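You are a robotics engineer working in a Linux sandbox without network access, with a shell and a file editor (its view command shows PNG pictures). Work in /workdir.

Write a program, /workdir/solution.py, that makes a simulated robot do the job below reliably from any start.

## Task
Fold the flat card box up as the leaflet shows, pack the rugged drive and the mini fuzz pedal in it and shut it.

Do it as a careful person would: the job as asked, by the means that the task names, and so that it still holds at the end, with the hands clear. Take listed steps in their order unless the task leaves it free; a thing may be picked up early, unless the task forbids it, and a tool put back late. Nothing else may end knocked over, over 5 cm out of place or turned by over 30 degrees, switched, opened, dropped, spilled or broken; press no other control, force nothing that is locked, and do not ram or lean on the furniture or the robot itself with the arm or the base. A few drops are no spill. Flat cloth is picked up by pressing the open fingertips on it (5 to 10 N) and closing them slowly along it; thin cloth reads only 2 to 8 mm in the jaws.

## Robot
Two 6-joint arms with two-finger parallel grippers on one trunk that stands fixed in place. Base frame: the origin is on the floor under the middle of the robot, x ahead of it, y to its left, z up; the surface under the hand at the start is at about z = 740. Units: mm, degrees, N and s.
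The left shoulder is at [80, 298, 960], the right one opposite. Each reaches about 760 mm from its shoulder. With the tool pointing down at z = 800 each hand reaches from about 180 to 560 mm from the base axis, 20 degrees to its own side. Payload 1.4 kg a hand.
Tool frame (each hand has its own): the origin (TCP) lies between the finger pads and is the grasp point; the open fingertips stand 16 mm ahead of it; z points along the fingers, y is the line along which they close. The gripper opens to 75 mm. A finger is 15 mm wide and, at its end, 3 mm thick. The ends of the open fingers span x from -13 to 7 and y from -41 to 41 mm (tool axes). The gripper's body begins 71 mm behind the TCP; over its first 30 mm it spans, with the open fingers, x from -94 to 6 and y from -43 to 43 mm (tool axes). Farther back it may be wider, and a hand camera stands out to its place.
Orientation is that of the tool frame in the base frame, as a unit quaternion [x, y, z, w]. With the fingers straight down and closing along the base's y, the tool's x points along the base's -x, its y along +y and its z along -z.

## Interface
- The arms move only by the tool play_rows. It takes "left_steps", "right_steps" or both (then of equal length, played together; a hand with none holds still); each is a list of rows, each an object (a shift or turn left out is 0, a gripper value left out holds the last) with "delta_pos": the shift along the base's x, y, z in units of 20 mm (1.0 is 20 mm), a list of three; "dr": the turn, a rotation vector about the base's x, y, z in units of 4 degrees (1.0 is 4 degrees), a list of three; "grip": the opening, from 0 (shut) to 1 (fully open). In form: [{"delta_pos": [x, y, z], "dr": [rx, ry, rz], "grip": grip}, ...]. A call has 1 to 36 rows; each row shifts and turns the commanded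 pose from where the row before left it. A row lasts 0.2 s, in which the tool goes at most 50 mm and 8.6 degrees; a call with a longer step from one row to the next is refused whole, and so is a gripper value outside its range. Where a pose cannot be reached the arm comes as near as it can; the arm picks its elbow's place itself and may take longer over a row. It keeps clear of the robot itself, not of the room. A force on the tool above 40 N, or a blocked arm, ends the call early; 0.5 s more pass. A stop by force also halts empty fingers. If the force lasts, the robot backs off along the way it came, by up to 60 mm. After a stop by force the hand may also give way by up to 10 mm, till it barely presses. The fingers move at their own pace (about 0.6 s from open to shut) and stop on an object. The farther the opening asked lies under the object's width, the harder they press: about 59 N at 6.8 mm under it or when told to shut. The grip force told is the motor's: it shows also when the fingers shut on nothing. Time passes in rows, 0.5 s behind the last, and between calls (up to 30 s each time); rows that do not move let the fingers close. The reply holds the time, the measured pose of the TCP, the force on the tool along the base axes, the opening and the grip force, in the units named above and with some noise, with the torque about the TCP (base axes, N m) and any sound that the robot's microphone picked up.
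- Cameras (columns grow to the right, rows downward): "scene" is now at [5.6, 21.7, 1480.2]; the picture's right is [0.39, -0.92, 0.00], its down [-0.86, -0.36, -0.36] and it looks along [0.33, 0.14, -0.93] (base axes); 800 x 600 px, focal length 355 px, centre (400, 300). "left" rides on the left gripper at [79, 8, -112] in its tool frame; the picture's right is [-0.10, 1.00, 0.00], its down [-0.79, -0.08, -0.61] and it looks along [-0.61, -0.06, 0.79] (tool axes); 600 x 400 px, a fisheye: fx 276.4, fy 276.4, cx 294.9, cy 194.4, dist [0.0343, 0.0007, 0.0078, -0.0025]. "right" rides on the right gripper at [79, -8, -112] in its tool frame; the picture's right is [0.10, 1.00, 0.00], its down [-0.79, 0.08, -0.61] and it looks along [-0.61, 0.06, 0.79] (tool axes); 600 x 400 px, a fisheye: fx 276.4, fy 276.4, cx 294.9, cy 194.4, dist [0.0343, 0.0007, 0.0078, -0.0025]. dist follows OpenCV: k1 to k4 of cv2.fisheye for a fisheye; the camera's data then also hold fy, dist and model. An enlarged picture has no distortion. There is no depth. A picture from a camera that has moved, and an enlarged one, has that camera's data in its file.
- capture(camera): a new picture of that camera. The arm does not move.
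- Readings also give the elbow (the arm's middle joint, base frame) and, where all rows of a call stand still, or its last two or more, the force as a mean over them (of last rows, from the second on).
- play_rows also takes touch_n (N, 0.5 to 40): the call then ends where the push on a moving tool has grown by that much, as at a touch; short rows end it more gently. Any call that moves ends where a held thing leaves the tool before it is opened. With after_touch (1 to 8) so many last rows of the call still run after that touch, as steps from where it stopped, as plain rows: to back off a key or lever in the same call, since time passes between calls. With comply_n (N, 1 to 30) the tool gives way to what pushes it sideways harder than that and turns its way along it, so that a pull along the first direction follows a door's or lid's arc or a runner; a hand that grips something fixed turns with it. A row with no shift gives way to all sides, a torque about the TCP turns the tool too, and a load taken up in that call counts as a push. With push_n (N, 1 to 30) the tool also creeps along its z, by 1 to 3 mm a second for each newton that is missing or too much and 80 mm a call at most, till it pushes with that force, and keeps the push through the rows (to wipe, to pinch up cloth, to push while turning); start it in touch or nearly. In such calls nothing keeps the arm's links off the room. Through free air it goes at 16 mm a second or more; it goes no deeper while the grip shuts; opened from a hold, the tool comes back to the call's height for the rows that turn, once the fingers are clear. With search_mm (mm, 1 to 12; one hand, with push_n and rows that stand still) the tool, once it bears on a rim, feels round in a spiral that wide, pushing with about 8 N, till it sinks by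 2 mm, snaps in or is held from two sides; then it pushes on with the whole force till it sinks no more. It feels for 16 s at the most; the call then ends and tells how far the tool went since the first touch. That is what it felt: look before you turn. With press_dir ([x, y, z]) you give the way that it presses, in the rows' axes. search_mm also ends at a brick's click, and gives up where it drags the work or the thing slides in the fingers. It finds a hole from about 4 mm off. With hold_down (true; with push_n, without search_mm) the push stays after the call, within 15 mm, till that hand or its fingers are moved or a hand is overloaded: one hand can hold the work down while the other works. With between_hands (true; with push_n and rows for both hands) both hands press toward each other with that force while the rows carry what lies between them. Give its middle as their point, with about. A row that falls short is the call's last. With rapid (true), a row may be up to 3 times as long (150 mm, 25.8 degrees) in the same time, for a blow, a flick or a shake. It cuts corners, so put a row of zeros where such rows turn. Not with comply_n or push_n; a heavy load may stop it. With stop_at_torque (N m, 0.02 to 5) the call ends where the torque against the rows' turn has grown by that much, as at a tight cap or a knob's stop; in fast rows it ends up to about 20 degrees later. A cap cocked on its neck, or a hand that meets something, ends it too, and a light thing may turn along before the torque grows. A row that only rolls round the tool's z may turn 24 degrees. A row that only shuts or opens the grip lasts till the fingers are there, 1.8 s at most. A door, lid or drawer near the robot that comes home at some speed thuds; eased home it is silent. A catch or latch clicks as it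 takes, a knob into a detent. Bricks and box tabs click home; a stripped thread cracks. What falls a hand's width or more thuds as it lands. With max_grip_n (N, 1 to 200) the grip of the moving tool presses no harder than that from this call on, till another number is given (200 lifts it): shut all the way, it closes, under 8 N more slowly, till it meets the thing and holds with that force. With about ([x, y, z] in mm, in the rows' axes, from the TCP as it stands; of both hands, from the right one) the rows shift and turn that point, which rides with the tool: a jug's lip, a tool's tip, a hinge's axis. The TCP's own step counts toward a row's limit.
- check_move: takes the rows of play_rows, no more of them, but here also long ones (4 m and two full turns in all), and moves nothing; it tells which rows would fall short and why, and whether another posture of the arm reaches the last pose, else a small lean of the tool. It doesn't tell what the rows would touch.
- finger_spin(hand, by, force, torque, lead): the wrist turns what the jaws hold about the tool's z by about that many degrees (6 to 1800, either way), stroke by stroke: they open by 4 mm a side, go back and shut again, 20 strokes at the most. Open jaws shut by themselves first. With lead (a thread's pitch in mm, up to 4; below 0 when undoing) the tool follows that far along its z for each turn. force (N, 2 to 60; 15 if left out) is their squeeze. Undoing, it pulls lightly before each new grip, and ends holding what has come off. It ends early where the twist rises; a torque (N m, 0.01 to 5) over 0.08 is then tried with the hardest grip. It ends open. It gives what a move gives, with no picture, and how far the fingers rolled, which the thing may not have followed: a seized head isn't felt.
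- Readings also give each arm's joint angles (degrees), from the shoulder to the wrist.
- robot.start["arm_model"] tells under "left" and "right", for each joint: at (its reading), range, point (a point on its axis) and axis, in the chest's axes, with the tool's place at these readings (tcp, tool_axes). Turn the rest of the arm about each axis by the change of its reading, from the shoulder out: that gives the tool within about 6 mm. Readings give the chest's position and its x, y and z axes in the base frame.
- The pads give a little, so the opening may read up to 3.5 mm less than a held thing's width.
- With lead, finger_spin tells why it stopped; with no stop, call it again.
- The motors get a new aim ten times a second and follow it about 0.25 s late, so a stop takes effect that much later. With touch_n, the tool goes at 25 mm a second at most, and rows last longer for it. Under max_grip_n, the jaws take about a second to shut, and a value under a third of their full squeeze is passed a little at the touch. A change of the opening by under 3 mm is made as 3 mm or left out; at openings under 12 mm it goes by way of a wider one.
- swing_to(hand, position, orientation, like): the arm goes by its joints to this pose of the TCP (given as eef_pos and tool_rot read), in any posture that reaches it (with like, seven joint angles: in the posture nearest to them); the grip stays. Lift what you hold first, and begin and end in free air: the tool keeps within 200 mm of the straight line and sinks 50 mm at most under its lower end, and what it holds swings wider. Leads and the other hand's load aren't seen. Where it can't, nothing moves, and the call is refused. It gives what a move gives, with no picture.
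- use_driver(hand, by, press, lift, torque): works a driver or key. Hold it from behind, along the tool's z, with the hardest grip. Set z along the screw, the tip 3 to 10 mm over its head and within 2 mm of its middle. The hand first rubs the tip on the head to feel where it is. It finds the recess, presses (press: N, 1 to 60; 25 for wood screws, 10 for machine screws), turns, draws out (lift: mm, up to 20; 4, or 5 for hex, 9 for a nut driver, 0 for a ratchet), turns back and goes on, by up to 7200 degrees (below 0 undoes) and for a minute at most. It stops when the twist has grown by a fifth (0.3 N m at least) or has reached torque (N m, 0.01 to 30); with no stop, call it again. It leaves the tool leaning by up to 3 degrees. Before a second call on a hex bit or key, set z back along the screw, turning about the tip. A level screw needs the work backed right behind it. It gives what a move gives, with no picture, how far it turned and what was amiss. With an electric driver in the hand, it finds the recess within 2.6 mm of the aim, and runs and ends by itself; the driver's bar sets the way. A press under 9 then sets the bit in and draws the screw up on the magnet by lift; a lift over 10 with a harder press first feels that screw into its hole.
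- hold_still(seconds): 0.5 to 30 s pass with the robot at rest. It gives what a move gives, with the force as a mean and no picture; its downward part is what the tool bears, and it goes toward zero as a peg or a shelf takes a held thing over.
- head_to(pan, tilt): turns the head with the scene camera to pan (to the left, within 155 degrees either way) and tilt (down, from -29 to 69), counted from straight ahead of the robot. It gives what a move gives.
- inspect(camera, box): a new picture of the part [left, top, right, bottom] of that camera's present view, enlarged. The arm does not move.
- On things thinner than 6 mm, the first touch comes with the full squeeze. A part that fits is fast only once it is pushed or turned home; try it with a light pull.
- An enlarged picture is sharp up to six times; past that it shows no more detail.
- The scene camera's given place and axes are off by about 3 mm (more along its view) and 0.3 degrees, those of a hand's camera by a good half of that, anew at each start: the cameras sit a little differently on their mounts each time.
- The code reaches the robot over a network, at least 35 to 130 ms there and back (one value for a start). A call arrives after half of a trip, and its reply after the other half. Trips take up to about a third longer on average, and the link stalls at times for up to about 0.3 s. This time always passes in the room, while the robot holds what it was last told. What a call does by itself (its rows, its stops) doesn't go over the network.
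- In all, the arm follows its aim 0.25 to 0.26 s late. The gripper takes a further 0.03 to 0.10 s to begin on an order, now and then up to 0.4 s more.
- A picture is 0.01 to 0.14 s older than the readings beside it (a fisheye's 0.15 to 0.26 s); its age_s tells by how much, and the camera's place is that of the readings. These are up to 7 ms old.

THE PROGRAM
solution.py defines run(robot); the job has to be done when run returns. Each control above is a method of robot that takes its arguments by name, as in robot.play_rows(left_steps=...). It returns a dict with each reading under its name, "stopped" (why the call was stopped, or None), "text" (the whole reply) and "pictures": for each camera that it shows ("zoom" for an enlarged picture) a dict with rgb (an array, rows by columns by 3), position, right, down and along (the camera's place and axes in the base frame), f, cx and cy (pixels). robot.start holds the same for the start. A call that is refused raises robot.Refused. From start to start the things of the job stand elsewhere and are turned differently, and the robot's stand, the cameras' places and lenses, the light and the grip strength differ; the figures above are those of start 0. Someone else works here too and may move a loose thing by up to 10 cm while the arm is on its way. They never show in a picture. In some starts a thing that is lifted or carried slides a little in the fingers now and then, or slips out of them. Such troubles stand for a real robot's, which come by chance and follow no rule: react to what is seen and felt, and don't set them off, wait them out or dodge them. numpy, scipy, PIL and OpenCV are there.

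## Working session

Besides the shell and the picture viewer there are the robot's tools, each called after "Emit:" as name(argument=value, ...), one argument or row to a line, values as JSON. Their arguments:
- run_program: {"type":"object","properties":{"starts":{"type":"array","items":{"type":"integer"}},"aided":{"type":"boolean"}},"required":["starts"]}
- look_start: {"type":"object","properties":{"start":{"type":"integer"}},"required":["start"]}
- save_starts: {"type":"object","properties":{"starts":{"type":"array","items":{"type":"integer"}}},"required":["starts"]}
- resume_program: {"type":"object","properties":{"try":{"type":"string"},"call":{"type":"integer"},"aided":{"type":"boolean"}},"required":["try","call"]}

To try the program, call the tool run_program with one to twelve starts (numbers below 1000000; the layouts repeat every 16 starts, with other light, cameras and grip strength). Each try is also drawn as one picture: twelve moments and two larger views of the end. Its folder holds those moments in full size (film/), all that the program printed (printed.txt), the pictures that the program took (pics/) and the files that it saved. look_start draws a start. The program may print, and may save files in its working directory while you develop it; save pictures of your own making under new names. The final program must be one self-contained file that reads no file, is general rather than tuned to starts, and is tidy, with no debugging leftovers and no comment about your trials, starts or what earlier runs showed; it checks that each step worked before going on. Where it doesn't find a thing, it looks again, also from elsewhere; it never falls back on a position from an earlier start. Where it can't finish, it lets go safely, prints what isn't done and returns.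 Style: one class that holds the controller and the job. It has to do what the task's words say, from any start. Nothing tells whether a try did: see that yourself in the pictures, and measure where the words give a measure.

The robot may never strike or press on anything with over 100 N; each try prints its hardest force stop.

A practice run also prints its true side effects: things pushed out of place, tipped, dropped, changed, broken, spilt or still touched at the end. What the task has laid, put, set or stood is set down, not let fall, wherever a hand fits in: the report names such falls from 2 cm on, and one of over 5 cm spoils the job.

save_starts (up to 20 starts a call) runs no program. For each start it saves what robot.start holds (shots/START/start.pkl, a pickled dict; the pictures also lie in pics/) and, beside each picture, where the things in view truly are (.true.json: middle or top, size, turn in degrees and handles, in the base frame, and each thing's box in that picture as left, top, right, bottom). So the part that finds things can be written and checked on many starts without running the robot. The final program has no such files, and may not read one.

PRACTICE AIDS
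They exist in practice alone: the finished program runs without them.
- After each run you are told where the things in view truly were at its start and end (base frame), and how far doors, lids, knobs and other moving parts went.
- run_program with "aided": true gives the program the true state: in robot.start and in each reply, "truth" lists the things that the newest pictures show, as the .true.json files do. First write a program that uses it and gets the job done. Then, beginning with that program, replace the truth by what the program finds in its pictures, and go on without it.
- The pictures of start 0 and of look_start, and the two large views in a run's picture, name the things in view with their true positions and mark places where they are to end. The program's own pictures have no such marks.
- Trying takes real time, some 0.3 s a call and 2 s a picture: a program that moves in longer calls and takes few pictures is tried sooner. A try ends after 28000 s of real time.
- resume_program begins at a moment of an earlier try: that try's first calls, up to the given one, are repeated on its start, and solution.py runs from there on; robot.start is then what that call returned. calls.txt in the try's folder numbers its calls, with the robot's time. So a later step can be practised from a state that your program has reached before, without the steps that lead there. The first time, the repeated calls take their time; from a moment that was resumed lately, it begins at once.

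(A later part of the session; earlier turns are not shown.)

View /workdir/pics/m.png

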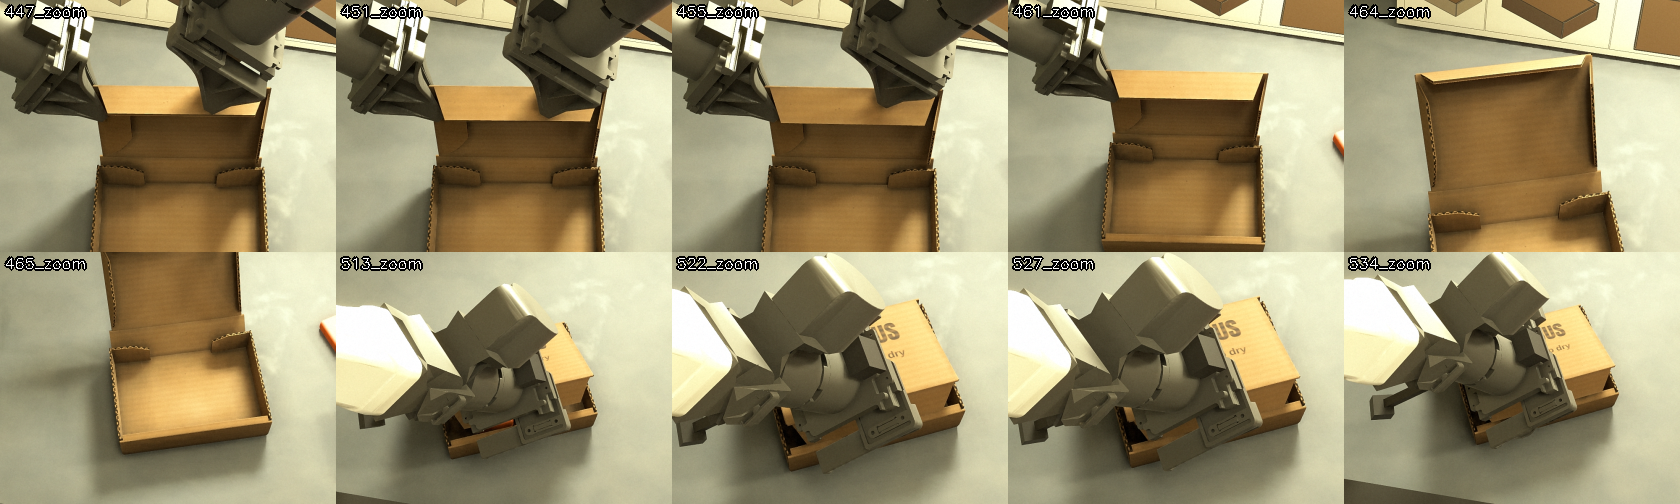

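```bash
cd /workdir && ls dev && wc -l dev/[a-z]_*.py && cat dev/a_math.py dev/b_card.py
```

```text
a_math.py
b_card.py
box0.py
c_ctrl.py
cal4.pkl
chk2.pkl
chk3.pkl
d_job.py
dry.py
e1.py
e10.py
e11.py
e12.py
e2.py
e3.py
e4.py
e5.py
e6.py
e7.py
e8.py
e9.py
lib0.py
mk.py
mont.py
old_job1.txt
show.sh
t1.py
t10.py
t11.py
t2.py
t3.py
t4.py
t5.py
t6.py
t7.py
t8.py
t9.py
z_dev.py
  141 dev/a_math.py
   77 dev/b_card.py
  373 dev/c_ctrl.py
  325 dev/d_job.py
   84 dev/z_dev.py
 1000 total
import cv2
import numpy as np
from scipy.ndimage import gaussian_filter1d, map_coordinates
from scipy.optimize import least_squares
from scipy.spatial.transform import Rotation

TABLE = 740.0
CARD = 3.0
HANDS = ('left', 'right')
SIGN = {'left': 1, 'right': -1}
OTHER = {'left': 'right', 'right': 'left'}
UP = np.array([0.0, 0.0, 1.0])
DOWN = np.diag([-1.0, 1.0, -1.0])
MIRROR = np.diag([1.0, -1.0, 1.0])

# The arm: six joints in degrees, the right arm being the mirror image of the left one.
JOINT_LOW = np.array([-148.0, -88, 19, -88, 2, -118])
JOINT_HIGH = np.array([173.0, 118, 175, 88, 178, 118])
STIFFNESS = np.array([80.0, 80, 80, 10, 10, 10])
BACKLASH = np.array([0.18, 0.07, 0.0, 0.14, 0.15, 0.14])
WRIST_TO_TCP = np.array([44.0, 0.0, 166.3])
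TCP_TO_TIP = np.array([-3.0, 0.0, 16.0])
FLEX = np.array([0.3, 0.3, 0.15])
HAND_HULL = np.array([[89, 0, -145, 29], [-55, 0, -205, 48], [0, 50, -97, 18], [0, -50, -97, 18], [-82, 0, -105, 45],
                      [4, 0, 0, 23], [-3, 0, -56, 34], [0, 35, -99, 18],
                      [4, 0, 0, 23], [-3, 0, -56, 34], [0, -35, -99, 18]])
BODY_CORNER = np.array([146.0, 859.0])


def turn(vector):
    """Rotation matrix of a rotation vector in degrees."""
    return cv2.Rodrigues(np.radians(np.asarray(vector, float)))[0]


def turn_of(matrix):
    return Rotation.from_matrix(matrix).as_rotvec(degrees=True)


def rx(angle):
    return turn([angle, 0, 0])


def ry(angle):
    return turn([0, angle, 0])


def rz(angle):
    return turn([0, 0, angle])


def cosd(angle):
    return np.cos(np.radians(angle))


def sind(angle):
    return np.sin(np.radians(angle))


def atand(y, x):
    return np.degrees(np.arctan2(y, x))


def wrap(angle, period=360):
    return (angle + period / 2) % period - period / 2


def links(hand, q):
    """Shoulder, elbow, the two wrist points and the TCP, and the tool's axes."""
    axes = rz(-q[0])
    points = [np.array([60.0, 300.0, 960.0]) + axes @ [20, 0, 0]]
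    for angle, link in ((q[1], [0, 0, 264]), (q[2] - 90, [245, 0, 60]), (q[3] - 90, [0, 0, -74])):
        axes = axes @ ry(angle)
        points.append(points[-1] + axes @ link)
    axes = axes @ rx(q[4] - 90) @ rz(q[5]) @ DOWN
    points = np.array(points + [points[-1] + axes @ WRIST_TO_TCP])
    if hand == 'right':
        return points @ MIRROR, MIRROR @ axes @ MIRROR
    return points, axes


def forward(hand, q):
    points, axes = links(hand, q)
    return points[-1], axes


def inverse(hand, tcp, axes):
    """Joint angles for a TCP pose; NaN where the arm is too short."""
    if hand == 'right':
        tcp, axes = MIRROR @ tcp, MIRROR @ axes @ MIRROR
    wrist = tcp - axes @ WRIST_TO_TCP - [60, 300, 960]
    swing = -atand(wrist[1], wrist[0])
    m = rz(swing) @ axes @ DOWN
    pitch, roll, spin = atand(m[0, 2], m[2, 2]), atand(-m[1, 2], np.hypot(m[1, 0], m[1, 1])), atand(m[1, 0], m[1, 1])
    x, _, z = rz(swing) @ wrist - [20, 0, 0] + ry(pitch) @ [0, 0, 74]
    reach, upper, fore = np.hypot(x, z), 264.0, np.hypot(245, 60)
    if not 30 < reach < upper + fore:
        return np.full(6, np.nan)
    lift = atand(x, z) - np.degrees(np.arccos((upper**2 + reach**2 - fore**2) / (2 * upper * reach)))
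    bend = 180 + atand(60, 245) - np.degrees(np.arccos((upper**2 + fore**2 - reach**2) / (2 * upper * fore)))
    return np.array([swing, lift, bend, pitch - lift - bend + 180, roll + 90, spin])


def jacobian(hand, q):
    """Millimetres of the fingertip for each degree of a joint."""
    def tip(angles):
        tcp, axes = forward(hand, angles)
        return tcp + axes @ TCP_TO_TIP
    here = tip(q)
    return np.array([(tip(q + step) - here) / 0.01 for step in 0.01 * np.eye(6)]).T


def friction(q):
    """Degrees by which the joints trail their commands; the shoulder's grows with the weight that it bears."""
    points, axes = links('left', np.r_[0, q[1:]])
    x = points[:, 0] - points[0, 0]
    load = 9.81e-3 * (1.47 * x[1] / 2 + 0.98 * (x[1] + x[2]) / 2 + 0.87 * x[3] + 0.7 * (x[3] + 75 * axes[0, 2]))
    return np.array([0.41, 0.5 + 0.125 * abs(load), 1.1, 1.3, 1.0, 0.85])


def body_gap(tip, axes, gap=0):
    """Distance between a hand and the robot's trunk."""
    hull = tip + HAND_HULL[:, :3] @ axes.T + np.outer([0] * 5 + [1] * 3 + [-1] * 3, gap / 2 * axes[:, 1])
    return (np.linalg.norm(np.maximum(hull[:, ::2] - BODY_CORNER, 0), axis=1) - HAND_HULL[:, 3]).min()


def project(camera, points):
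    """Pixel indices of points in the base frame."""
    x, y, z = np.moveaxis((np.asarray(points, float) - camera['position']) @ camera['axes'], -1, 0)
    if camera.get('model') == 'fisheye':
        radius = np.hypot(x, y) + 1e-9
        angle = np.minimum(np.arctan2(radius, z), 1.6)
        scale = angle * np.polyval(np.r_[camera['dist'][::-1], 1], angle**2) / radius
    else:
        scale = 1 / np.maximum(z, 1.0)
    return np.stack([camera['cx'] - 0.5 + camera['f'] * x * scale,
                     camera['cy'] - 0.5 + camera.get('fy', camera['f']) * y * scale], -1)


def sample(image, pixels, outside=0.0):
    return map_coordinates(image, [pixels[..., 1], pixels[..., 0]], order=1, cval=outside)


# The blank, in the box's frame: x from the floor's middle toward the lid, y to the left, z up.
def both_sides(half):
    return half + [(x, -y) for x, y in half[::-1]]


def blank_panels():
    """name: (parent, point on the crease, axis of the crease, outline)."""
    panels = {
        'floor': (None, None, None, both_sides([(66.6, 91.4), (-66.6, 91.4)])),
        'front': ('floor', (-66.6, 0), (0, 1), both_sides([(-66.6, 93.4), (-110.5, 93.4)])),
        'top': ('front', (-109.8, 0), (0, 1), both_sides([(-110.5, 89.5), (-116.4, 89.5)])),
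        'inner': ('top', (-116.4, 0), (0, 1), both_sides(
            [(-116.4, 89.3), (-157.7, 86.4), (-157.7, 68), (-160.7, 66), (-160.7, 35), (-157.7, 33)])),
        'back': ('floor', (66.6, 0), (0, -1), both_sides([(110.5, 92), (66.6, 92)])),
        'lid': ('back', (109.6, 0), (0, -1), both_sides([(233.6, 88), (110.5, 88)])),
        'flap': ('lid', (232.6, 0), (0, -1), both_sides([(268.6, 72), (233.6, 83)])),
    }
    for hand, s in SIGN.items():
        def own(outline):
            return [(x, s * y) for x, y in outline[::s]]
        panels[hand + ' side'] = ('floor', (0, s * 91.4), (s, 0), own(
            [(64, 91.4), (64, 135), (-64, 135), (-64, 91.4)]))
        panels[hand + ' front ear'] = (hand + ' side', (-63.1, 0), (0, 1), own(
            [(-64, 95), (-64, 133.4), (-99.5, 133.4), (-119.3, 123), (-119.3, 95)]))
        panels[hand + ' back ear'] = (hand + ' side', (63.1, 0), (0, -1), own(
            [(115, 95), (115, 123), (94.5, 133.4), (64, 133.4), (64, 95)]))
        panels[hand + ' wing'] = ('lid', (0, s * 87.1), (s, 0), own(
            [(227.5, 87.1), (214, 122.6), (156, 122.6), (145, 118), (134, 112), (124.5, 104), (118.5, 95),
             (116.5, 87.1)]))
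    return panels


PANELS = blank_panels()


def folded(name, folds, points=(0, 0, 0)):
    """Where points of a panel, given as on the flat blank, lie with these fold angles; and the panel's axes."""
    points, axes = np.asarray(points, float), np.eye(3)
    while name != 'floor':
        parent, crease, axis, _ = PANELS[name]
        swing, pivot = turn(folds.get(name, 0) * np.array([*axis, 0])), np.array([*crease, CARD / 2])
        points, axes, name = (points - pivot) @ swing.T + pivot, swing @ axes, parent
    return points, axes


def blank_rim():
    """Points along the flat blank's outline that have open table beside them, and their outward normals."""
    outlines = [np.float32(panel[3]) for panel in PANELS.values()]
    points, normals = [], []
    for outline in outlines:
        for a, b in zip(np.roll(outline, 1, 0), outline):
            length = np.linalg.norm(b - a)
            along = (b - a) / length
            normal = np.array([along[1], -along[0]])
            for run in np.arange(2.5, length - 2, 4):
                point = a + run * along
                if all(cv2.pointPolygonTest(other, (point + gap * normal).tolist(), False) < 0
                       for other in outlines for gap in (1, 5, 9)):
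                    points.append([*point, 0])
                    normals.append([*normal, 0])
    return np.array(points), np.array(normals)


RIM, RIM_NORMALS = blank_rim()


def finger_reach(axes, way, depth):
    """How far the shut fingers stand out from their tip along a direction, within depth of the tip."""
    return max((axes @ [x, y, -up]) @ way for up in (0, depth)
               for x in (6.2 + 0.07 * up, -6.2 - 0.7 * up) for y in (3 + 0.3 * up, -3 - 0.3 * up))


def lean(tilt, toward, spin=0):
    """Tool axes: spun about the vertical, then tilted so that the fingers point toward that heading."""
    return rz(toward) @ ry(-tilt) @ rz(spin - toward) @ DOWN
```

```bash
cd /workdir && cat dev/c_ctrl.py
```

```text
class BoxPacker:
    def __init__(self, robot):
        self.robot = robot
        self.now = robot.start
        self.heard = ''
        self.aim = {hand: self.read_pose(hand) for hand in HANDS}
        self.opening = {hand: 75.0 for hand in HANDS}
        self.push = {hand: np.zeros(3) for hand in HANDS}
        self.planned, self.sent = {}, {}
        self.way = {hand: np.zeros(6) for hand in HANDS}
        self.drag = {hand: np.ones(6) for hand in HANDS}
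        self.doubt = {hand: np.diag([0.3] * 3 + [0.01] * 3 + [0.1**2] * 6) for hand in HANDS}
        self.eased = {hand: True for hand in HANDS}
        self.errors = {hand: np.zeros(15) for hand in HANDS}
        self.sightings = {hand: [] for hand in HANDS}
        self.scene_shift = np.zeros(3)
        self.overview = None
        self.box = None
        self.folds = {name: 0.0 for name in PANELS if name != 'floor'}

    # ---- readings

    def call(self, name, **arguments):
        reply = getattr(self.robot, name)(**arguments)
        if 'left_eef_pos' in reply:
            self.now = reply
        return reply

    def read_pose(self, hand):
        return np.array(self.now[hand + '_eef_pos']), Rotation.from_quat(self.now[hand + '_tool_rot']).as_matrix()

    def joints(self, hand):
        told = np.delete(self.now[hand + '_joint angles'], 2)
        fine = inverse(hand, *self.read_pose(hand))
        return fine if np.all(abs(fine - told) < 1) else told

    def true_tcp(self, hand, q, way, errors):
        tcp, axes = forward(hand, q + errors[:6] - BACKLASH * way)
        return tcp + errors[6:9], axes

    def tip(self, hand):
        """Where the point between the fingertips truly is, and the tool's axes."""
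        tcp, axes = self.true_tcp(hand, self.joints(hand), self.way[hand], self.errors[hand])
        return tcp + axes @ TCP_TO_TIP, axes

    def joints_for(self, hand, tip, axes):
        errors = self.errors[hand]
        return inverse(hand, tip - axes @ TCP_TO_TIP - errors[6:9], axes) - errors[:6]

    def reaches(self, hand, tip, axes, margin=3):
        q = self.joints_for(hand, tip, axes)
        return bool(np.all(q > JOINT_LOW + margin) and np.all(q < JOINT_HIGH - margin) and q[2] > 22 + 2 * margin
                    and body_gap(tip, axes) > 2 * margin)

    def bearing(self, hand, at):
        return atand(at[1] - SIGN[hand] * 300, at[0] - 60)

    def leaning(self, hand, points, least=0):
        """The tool leaning along the arm just enough to reach all these points."""
        bearing = self.bearing(hand, np.mean(points, 0))
        for tilt in range(least, 51, 5):
            axes = lean(tilt, bearing, bearing)
            if all(self.reaches(hand, point, axes, 7) for point in points):
                return axes
        return None

    # ---- motion

    def lead(self, hand, q, way, push):
        """How far each joint's command must lie ahead of it to overcome its friction and to give the push."""
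        ahead = friction(q) * self.drag[hand] * way
        if push.any():
            ahead += np.degrees(np.degrees(jacobian(hand, q).T @ push) / 1000 / STIFFNESS)
        return ahead

    def learn(self, hand, wanted, way):
        """Kalman update of the commanded pose and the joints' friction from where a free move ended."""
        q = self.joints(hand)
        tcp, axes = forward(hand, q)
        ahead = [forward(hand, q + step) for step in 0.01 * np.eye(6)]
        rates = np.array([np.r_[at - tcp, turn_of(turned @ axes.T)] for at, turned in ahead]).T / 0.01
        slid = abs(way) == 1
        model = np.c_[np.linalg.inv(rates), -np.diag(friction(q) * way)][slid]
        noise = np.diag(np.array([0.12, 0.2, 0.25, 0.3, 0.2, 0.2])[slid]**2)
        gain = self.doubt[hand] @ model.T @ np.linalg.inv(model @ self.doubt[hand] @ model.T + noise)
        change = gain @ np.clip(q - wanted, -2.5, 2.5)[slid]
        self.doubt[hand] -= gain @ model @ self.doubt[hand]
        self.aim[hand] = self.aim[hand][0] + change[:3], turn(change[3:6]) @ self.aim[hand][1]
        self.drag[hand] += change[6:]

    def move(self, speed=40, spin=25, free=False, by_joints=False, options=None, **paths):
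        """Take the hands through their waypoints together; speed and spin are in mm and degrees a second.

        A waypoint holds any of: at (fingertip), axes, gap (opening, mm) and push (force, N)."""
        paths = {hand: path if isinstance(path, list) else [path] for hand, path in paths.items()}
        state, track = {}, {hand: [] for hand in paths}
        for hand in paths:
            at, axes = self.planned[hand][:2] if self.push[hand].any() else self.tip(hand)
            state[hand] = dict(at=at, axes=axes, gap=self.opening[hand], push=self.push[hand])
        for k in range(max(map(len, paths.values()))):
            goals = {hand: {**state[hand], **(path[k] if k < len(path) else {})} for hand, path in paths.items()}
            seconds = 0
            for hand, goal in goals.items():
                seconds = max(seconds, np.linalg.norm(goal['at'] - state[hand]['at']) / speed, goal.pop('seconds', 0),
                              np.linalg.norm(turn_of(goal['axes'] @ state[hand]['axes'].T)) / spin,
                              abs(goal['gap'] - state[hand]['gap']) / 100,
                              np.linalg.norm(goal['push'] - state[hand]['push']) / 25)
            count = max(1, int(np.ceil(seconds / 0.2 - 0.2)))
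            for hand, goal in goals.items():
                old = state[hand]
                swing = turn_of(goal['axes'] @ old['axes'].T)
                ends = [self.joints_for(hand, end['at'], end['axes']) for end in (old, goal)]
                for part in np.arange(1, count + 1) / count:
                    at, gap, push = (old[key] + part * (goal[key] - old[key]) for key in ('at', 'gap', 'push'))
                    q = (ends[0] + part * (ends[1] - ends[0]) if by_joints
                         else self.joints_for(hand, at, turn(part * swing) @ old['axes']))
                    if not (np.all(q > JOINT_LOW - 2) and np.all(q < JOINT_HIGH + 2)):
                        raise RuntimeError(f'the {hand} hand does not reach {np.round(at)} {q}')
                    track[hand].append((q, gap, push))
            state = goals
        for steps in track.values():
            steps += steps[-1:] * (2 if speed > 80 else 1 if free else 0)
        reply = self.play(track, free, options or {})
        for hand, goal in state.items():
            self.planned[hand] = goal['at'], goal['axes'], track[hand][-1][0]
        return reply

    def play(self, track, free, options):
        """Send joint tracks as rows, each joint led by its friction. An idle arm is eased into its friction."""
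        commands, ends = {}, {}
        count = max(map(len, track.values()))
        for hand in HANDS:
            q = self.joints(hand)
            if hand in track:
                slack, way = self.way[hand], np.zeros(6)
                last = q - BACKLASH * slack
                if self.push[hand].any():
                    last, way = self.planned[hand][2], slack * (not self.eased[hand])
                commands[hand] = []
                for q, gap, push in track[hand]:
                    way, slack = (np.clip(old + (q - last) / 0.08, -1, 1) for old in (way, slack))
                    last, motor = q, q + BACKLASH * slack
                    commands[hand].append((motor + self.lead(hand, q, way, push), gap))
                ends[hand] = motor, way
                self.way[hand], self.push[hand], self.eased[hand] = slack, push, False
            elif not self.eased[hand]:
                commands[hand] = [(q + self.lead(hand, q, np.zeros(6), self.push[hand]), self.opening[hand])] * count
                self.eased[hand] = True
        rows = {hand: [] for hand in commands}
        for k in range(count):
            steps = {}
            for hand in commands:
                tcp, axes = forward(hand, np.clip(commands[hand][k][0], JOINT_LOW + 0.5, JOINT_HIGH - 0.5))
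                while body_gap(tcp + axes @ TCP_TO_TIP, axes, max(commands[hand][k][1], self.opening[hand])) < 5:
                    tcp[0] += 1
                steps[hand] = tcp - self.aim[hand][0], turn_of(axes @ self.aim[hand][1].T)
                self.aim[hand] = tcp, axes
            parts = 1 + int(max(max(np.linalg.norm(shift) / 49, np.linalg.norm(swing) / 8.5)
                                for shift, swing in steps.values()))
            for hand, (shift, swing) in steps.items():
                row = dict(delta_pos=(shift / parts / 20).tolist(), dr=(swing / parts / 4).tolist())
                gap = commands[hand][k][1]
                if gap != self.sent.get(hand):
                    row['grip'] = float(np.clip(gap / 75, 0, 1))
                    self.opening[hand] = self.sent[hand] = gap
                rows[hand] += [row] * parts
        for first in range(0, max(map(len, rows.values())), 36):
            reply = self.call('play_rows', **{hand + '_steps': rows[hand][first:first + 36] for hand in rows}, **options)
            if reply['stopped']:
                for hand in HANDS:
                    self.aim[hand], self.eased[hand] = self.read_pose(hand), False
                    self.doubt[hand] += np.diag([30.0] * 3 + [1.0] * 3 + [0] * 6)
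                self.sent = {}
                return reply
            for hand in rows:
                if hand + ' hand out of reach' in reply['text']:
                    self.anchor(hand)
                    ends.pop(hand, None)
        for hand in rows:
            self.doubt[hand] += np.diag([0.15] * 3 + [0.001] * 3 + [0] * 6)
            if free and hand in ends:
                self.learn(hand, *ends[hand])
        return reply

    def anchor(self, hand):
        """After rows that fell short the commanded pose is unknown: command the present one outright."""
        tcp, axes = self.aim[hand] = self.read_pose(hand)
        self.eased[hand] = False
        try:
            self.call('swing_to', hand=hand, position=tcp.tolist(), like=list(self.now[hand + '_joint angles']),
                      orientation=Rotation.from_matrix(axes).as_quat().tolist())
        except self.robot.Refused:
            self.doubt[hand] += np.diag([100.0] * 3 + [9.0] * 3 + [0] * 6)

    def go(self, hand, at, axes, gap=None, speed=60, spin=30, by_joints=False, within=None, push=None):
        """Move through free air; with within, correct until the fingertip is that near."""
        point = dict(at=np.asarray(at, float), axes=axes, gap=self.opening[hand] if gap is None else gap,
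                     push=np.zeros(3))
        self.move(speed, spin, True, by_joints, **{hand: dict(point)})
        for _ in range(3 if within else 0):
            if np.linalg.norm(self.tip(hand)[0] - at) < within:
                break
            self.move(speed, spin, True, **{hand: dict(point, seconds=0.4)})

    def follow(self, hand, points, within=3.5, most=6, speed=20):
        """Go through waypoints against a load, pushing up to most N harder where the fingertip stays behind."""
        extra = 0
        for point in points:
            way = point.pop('way', point['push'])
            way = way / np.linalg.norm(way)
            for _ in range(4):
                self.move(speed, **{hand: dict(point, push=point['push'] + extra * way)})
                lack = (point['at'] + FLEX * self.push[hand] - self.tip(hand)[0]) @ way
                extra = np.clip(extra + np.clip(0.2 * lack, -1.5, 1.5), 0.5 - point['push'] @ way, most)
                if lack < within:
                    break
            self.note('   follow', _, 'lack', lack, (point['at'] - self.tip(hand)[0]), 'push', self.push[hand])
        return lack

    def settle(self, within=3, **points):
        """Go to waypoints against a spring of uncertain strength, trimming the pushes till the tips are there."""
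        for _ in range(4):
            self.move(15, **{hand: dict(point, push=point['push'] + self.trim[hand], seconds=0.4) for hand, point in points.items()})
            lack = {hand: point['at'] + FLEX * self.push[hand] - self.tip(hand)[0] for hand, point in points.items()}
            if max(map(np.linalg.norm, lack.values())) < within:
                break
            for hand in points:
                self.trim[hand] = np.clip(self.trim[hand] + np.array([0.17, 0.2, 0.35]) * lack[hand], -3, 3)
        self.note('  settle',_,lack,self.push)

    def park(self, *hands):
        self.move(200, 40, True, True, **{hand: dict(at=np.array([250.0, SIGN[hand] * 380, 960]), axes=DOWN)
                                          for hand in hands})

    # ---- the box's frame

    def on_box(self, x, y, z=0.0):
        return np.array([*self.box[:2], TABLE]) + rz(self.box[2]) @ [x, y, z]

    def in_box(self, point):
        return (np.asarray(point) - [*self.box[:2], TABLE]) @ rz(self.box[2])

    def spot(self, at, axes, gap=0, finger=0, push=(0, 0, 0), **more):
        """A waypoint from the box's frame; finger +1 or -1 puts that one of the open fingers at the point."""
        axes = rz(self.box[2]) @ axes
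        return dict(at=self.on_box(*at) - finger * gap / 2 * axes[:, 1], axes=axes, gap=gap,
                    push=rz(self.box[2]) @ push, **more)

    # ---- pictures

    def picture(self, reply, name):
        camera = dict(reply['pictures'][name])
        u, _, v = np.linalg.svd(np.array([camera['right'], camera['down'], camera['along']]).T)
        camera.update(axes=u @ v, position=np.array(camera['position'], float))
        rgb = camera['rgb'].astype(np.float32)
        camera['light'] = rgb.mean(-1)
        camera['warmth'] = (rgb[..., 0] - rgb[..., 2]) / (camera['light'] + 15)
        return camera

    def look(self, at=None, span=300):
        """A picture from the head: the whole view, or an enlarged one span mm high round a point."""
        if at is None:
            camera = self.overview = self.picture(self.call('capture', camera='scene'), 'scene')
        else:
            view = self.overview
            half = np.clip(span / 2 * view['f'] / ((at - view['position']) @ view['axes'][:, 2]), 50, 290)
            half = np.array([half * 4 / 3, half])
            middle = np.clip(project(view, at), half, [800, 600] - half)
            frame = [int(value) for value in (*(middle - half), *(middle + half))]
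            camera = self.picture(self.call('inspect', camera='scene', box=frame), 'zoom')
        return dict(camera, position=camera['position'] + self.scene_shift)

    def fit_rim(self, camera, place, count, radii):
        """Fit count numbers, with which place(numbers, points) puts the flat blank into the picture."""
        numbers = np.zeros(count)
        for radius in radii:
            here = place(numbers, RIM)
            facing = ((camera['position'] - here) * (place(numbers, RIM + RIM_NORMALS) - here)).sum(1) > 0
            rim = RIM + np.where(facing, 0, CARD)[:, None] * UP
            pixels = project(camera, place(numbers, rim))
            along = project(camera, place(numbers, rim + np.cross(UP, RIM_NORMALS))) - pixels
            normals = along[:, ::-1] * [-1, 1] / (np.linalg.norm(along, axis=1)[:, None] + 1e-9)
            steps = np.arange(-radius - 3, radius + 3.1, 0.5)
            lines = pixels[:, None] + normals[:, None] * steps[:, None]
            drop = np.nan_to_num(-gaussian_filter1d(sample(camera['warmth'], lines, np.nan), 1.5, axis=1, order=1))
            drop *= np.roll(sample(camera['light'], lines), -5, 1) > 50
            best = drop[:, 6:-6].argmax(1) + 6
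            before, peak, after = (drop[np.arange(len(best)), best + k] for k in (-1, 0, 1))
            found = (peak > 0.025) & (peak > before) & (peak > after)
            if found.sum() < 40:
                return None
            offset = steps[best] + 0.25 * (before - after) / (before - 2 * peak + after - 1e-9)
            edges, normals, rim = (pixels + normals * offset[:, None])[found], normals[found], rim[found]
            fit = least_squares(
                lambda x: np.r_[((project(camera, place(x, rim)) - edges) * normals).sum(1), 0.02 * x],
                numbers, loss='cauchy', f_scale=radius / 8)
            numbers = fit.x
        return numbers, int((abs(fit.fun[:-count]) < 0.8).sum()), np.linalg.inv(fit.jac.T @ fit.jac)

    def refine_blank(self, with_height=False):
        camera = self.look(self.on_box(50, 0), 560)
        box = self.box

        def place(x, points):
            return points @ rz(box[2] + x[2]).T + [box[0] + x[0], box[1] + x[1], TABLE + x[3:].sum()]
        fit = self.fit_rim(camera, place, 4 if with_height else 3, (24, 14, 8, 4, 4))
        if fit is None or fit[1] < 110:
            return False
        self.box = box + fit[0][:3]
        self.scene_shift[2] -= fit[0][3:].sum()
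        return True

    def hand_view(self, hand):
        """A picture from a hand, placed where that camera truly is as far as the arm's errors are known."""
        camera = self.picture(self.call('capture', camera=hand), hand)
        tcp, axes = forward(hand, self.joints(hand))
        camera['arm'] = self.joints(hand), self.way[hand].copy(), (camera['position'] - tcp) @ axes, axes.T @ camera['axes']
        camera['position'], camera['axes'] = self.camera_pose(hand, camera['arm'], self.errors[hand])
        return camera

    def camera_pose(self, hand, arm, errors):
        q, way, mount, mount_axes = arm
        tcp, axes = self.true_tcp(hand, q, way, errors)
        return tcp + axes @ (mount + errors[9:12]), axes @ turn(errors[12:]) @ mount_axes

    def sight_blank(self, hand):
        """Learn the arm's errors from where its camera sees the flat blank."""
        camera = self.hand_view(hand)
        eye, origin, heading = camera['position'], self.on_box(0, 0), rz(self.box[2])
        first = np.zeros(3)
        if len(self.sightings[hand]) < 2:
            warmth = cv2.GaussianBlur(np.clip(camera['warmth'], 0, 0.7), (0, 0), 3)
            inner, outer = ((RIM[::2] + side * RIM_NORMALS[::2]) @ heading.T + origin - eye for side in (-9, 9))
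            grid = np.stack(np.meshgrid(*[np.arange(-8, 8.1, 2)] * 3), -1).reshape(-1, 3)
            first = max(grid, key=lambda x: np.nansum(sample(warmth, project(camera, inner @ turn(x) + eye), np.nan)
                                                      - sample(warmth, project(camera, outer @ turn(x) + eye), np.nan)))

        def place(x, points):
            return (points @ heading.T + origin - eye - x[:3]) @ turn(first + x[3:]) + eye
        fit = self.fit_rim(camera, place, 6, (20, 14, 9, 6, 4, 4))
        if fit is None or fit[1] < 70:
            return False
        x, _, spread = fit
        weight = np.linalg.cholesky(np.linalg.inv(spread + np.diag([0.6**2] * 3 + [0.17**2] * 3))).T
        self.sightings[hand].append((camera['arm'], eye + x[:3], turn(first + x[3:]) @ camera['axes'], weight))
        usual = np.array([1, 1.5, 1.5, 4, 4, 4, 6, 6, 2, 1.7, 1.7, 1.7, 0.2, 0.2, 0.2])

        def misfit(errors):
            parts = [errors / usual]
            for arm, position, axes, weight in self.sightings[hand]:
                at, model_axes = self.camera_pose(hand, arm, errors)
                parts.append(weight @ np.r_[position - at, turn_of(axes @ model_axes.T)])
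            return np.concatenate(parts)
        self.errors[hand] = least_squares(misfit, self.errors[hand], loss='soft_l1', f_scale=2).x
        self.note('sight', hand, fit[1], x, first)
        return True

    def calibrate(self, hand):
        s = SIGN[hand]
        for x, y, z, tilt, roll, spin in ((0, 70, 130, 20, 0, 0), (20, 70, 80, 25, -25, 80), (-20, 90, 60, 10, -20, 30),
                                          (40, 20, 70, 40, 0, 0), (40, 60, 70, 20, 20, -30), (0, 0, 80, 30, 15, -80),
                                          (-50, 40, 70, 10, -15, -40), (60, 60, 70, 30, 10, 60)):
            at = self.on_box(x, s * y, z)
            bearing = atand(at[1] - s * 300, at[0] - 60)
            for more in (0, 10, 20, 30):
                axes = rz(bearing) @ ry(-tilt - more) @ rx(s * roll) @ rz(s * spin) @ DOWN
                if tilt + more <= 50 and self.reaches(hand, at, axes, 8):
                    self.go(hand, at, axes, 0, 150, 40, by_joints=True)
                    self.call('hold_still', seconds=0.5)
                    self.sight_blank(hand)
                    break
```

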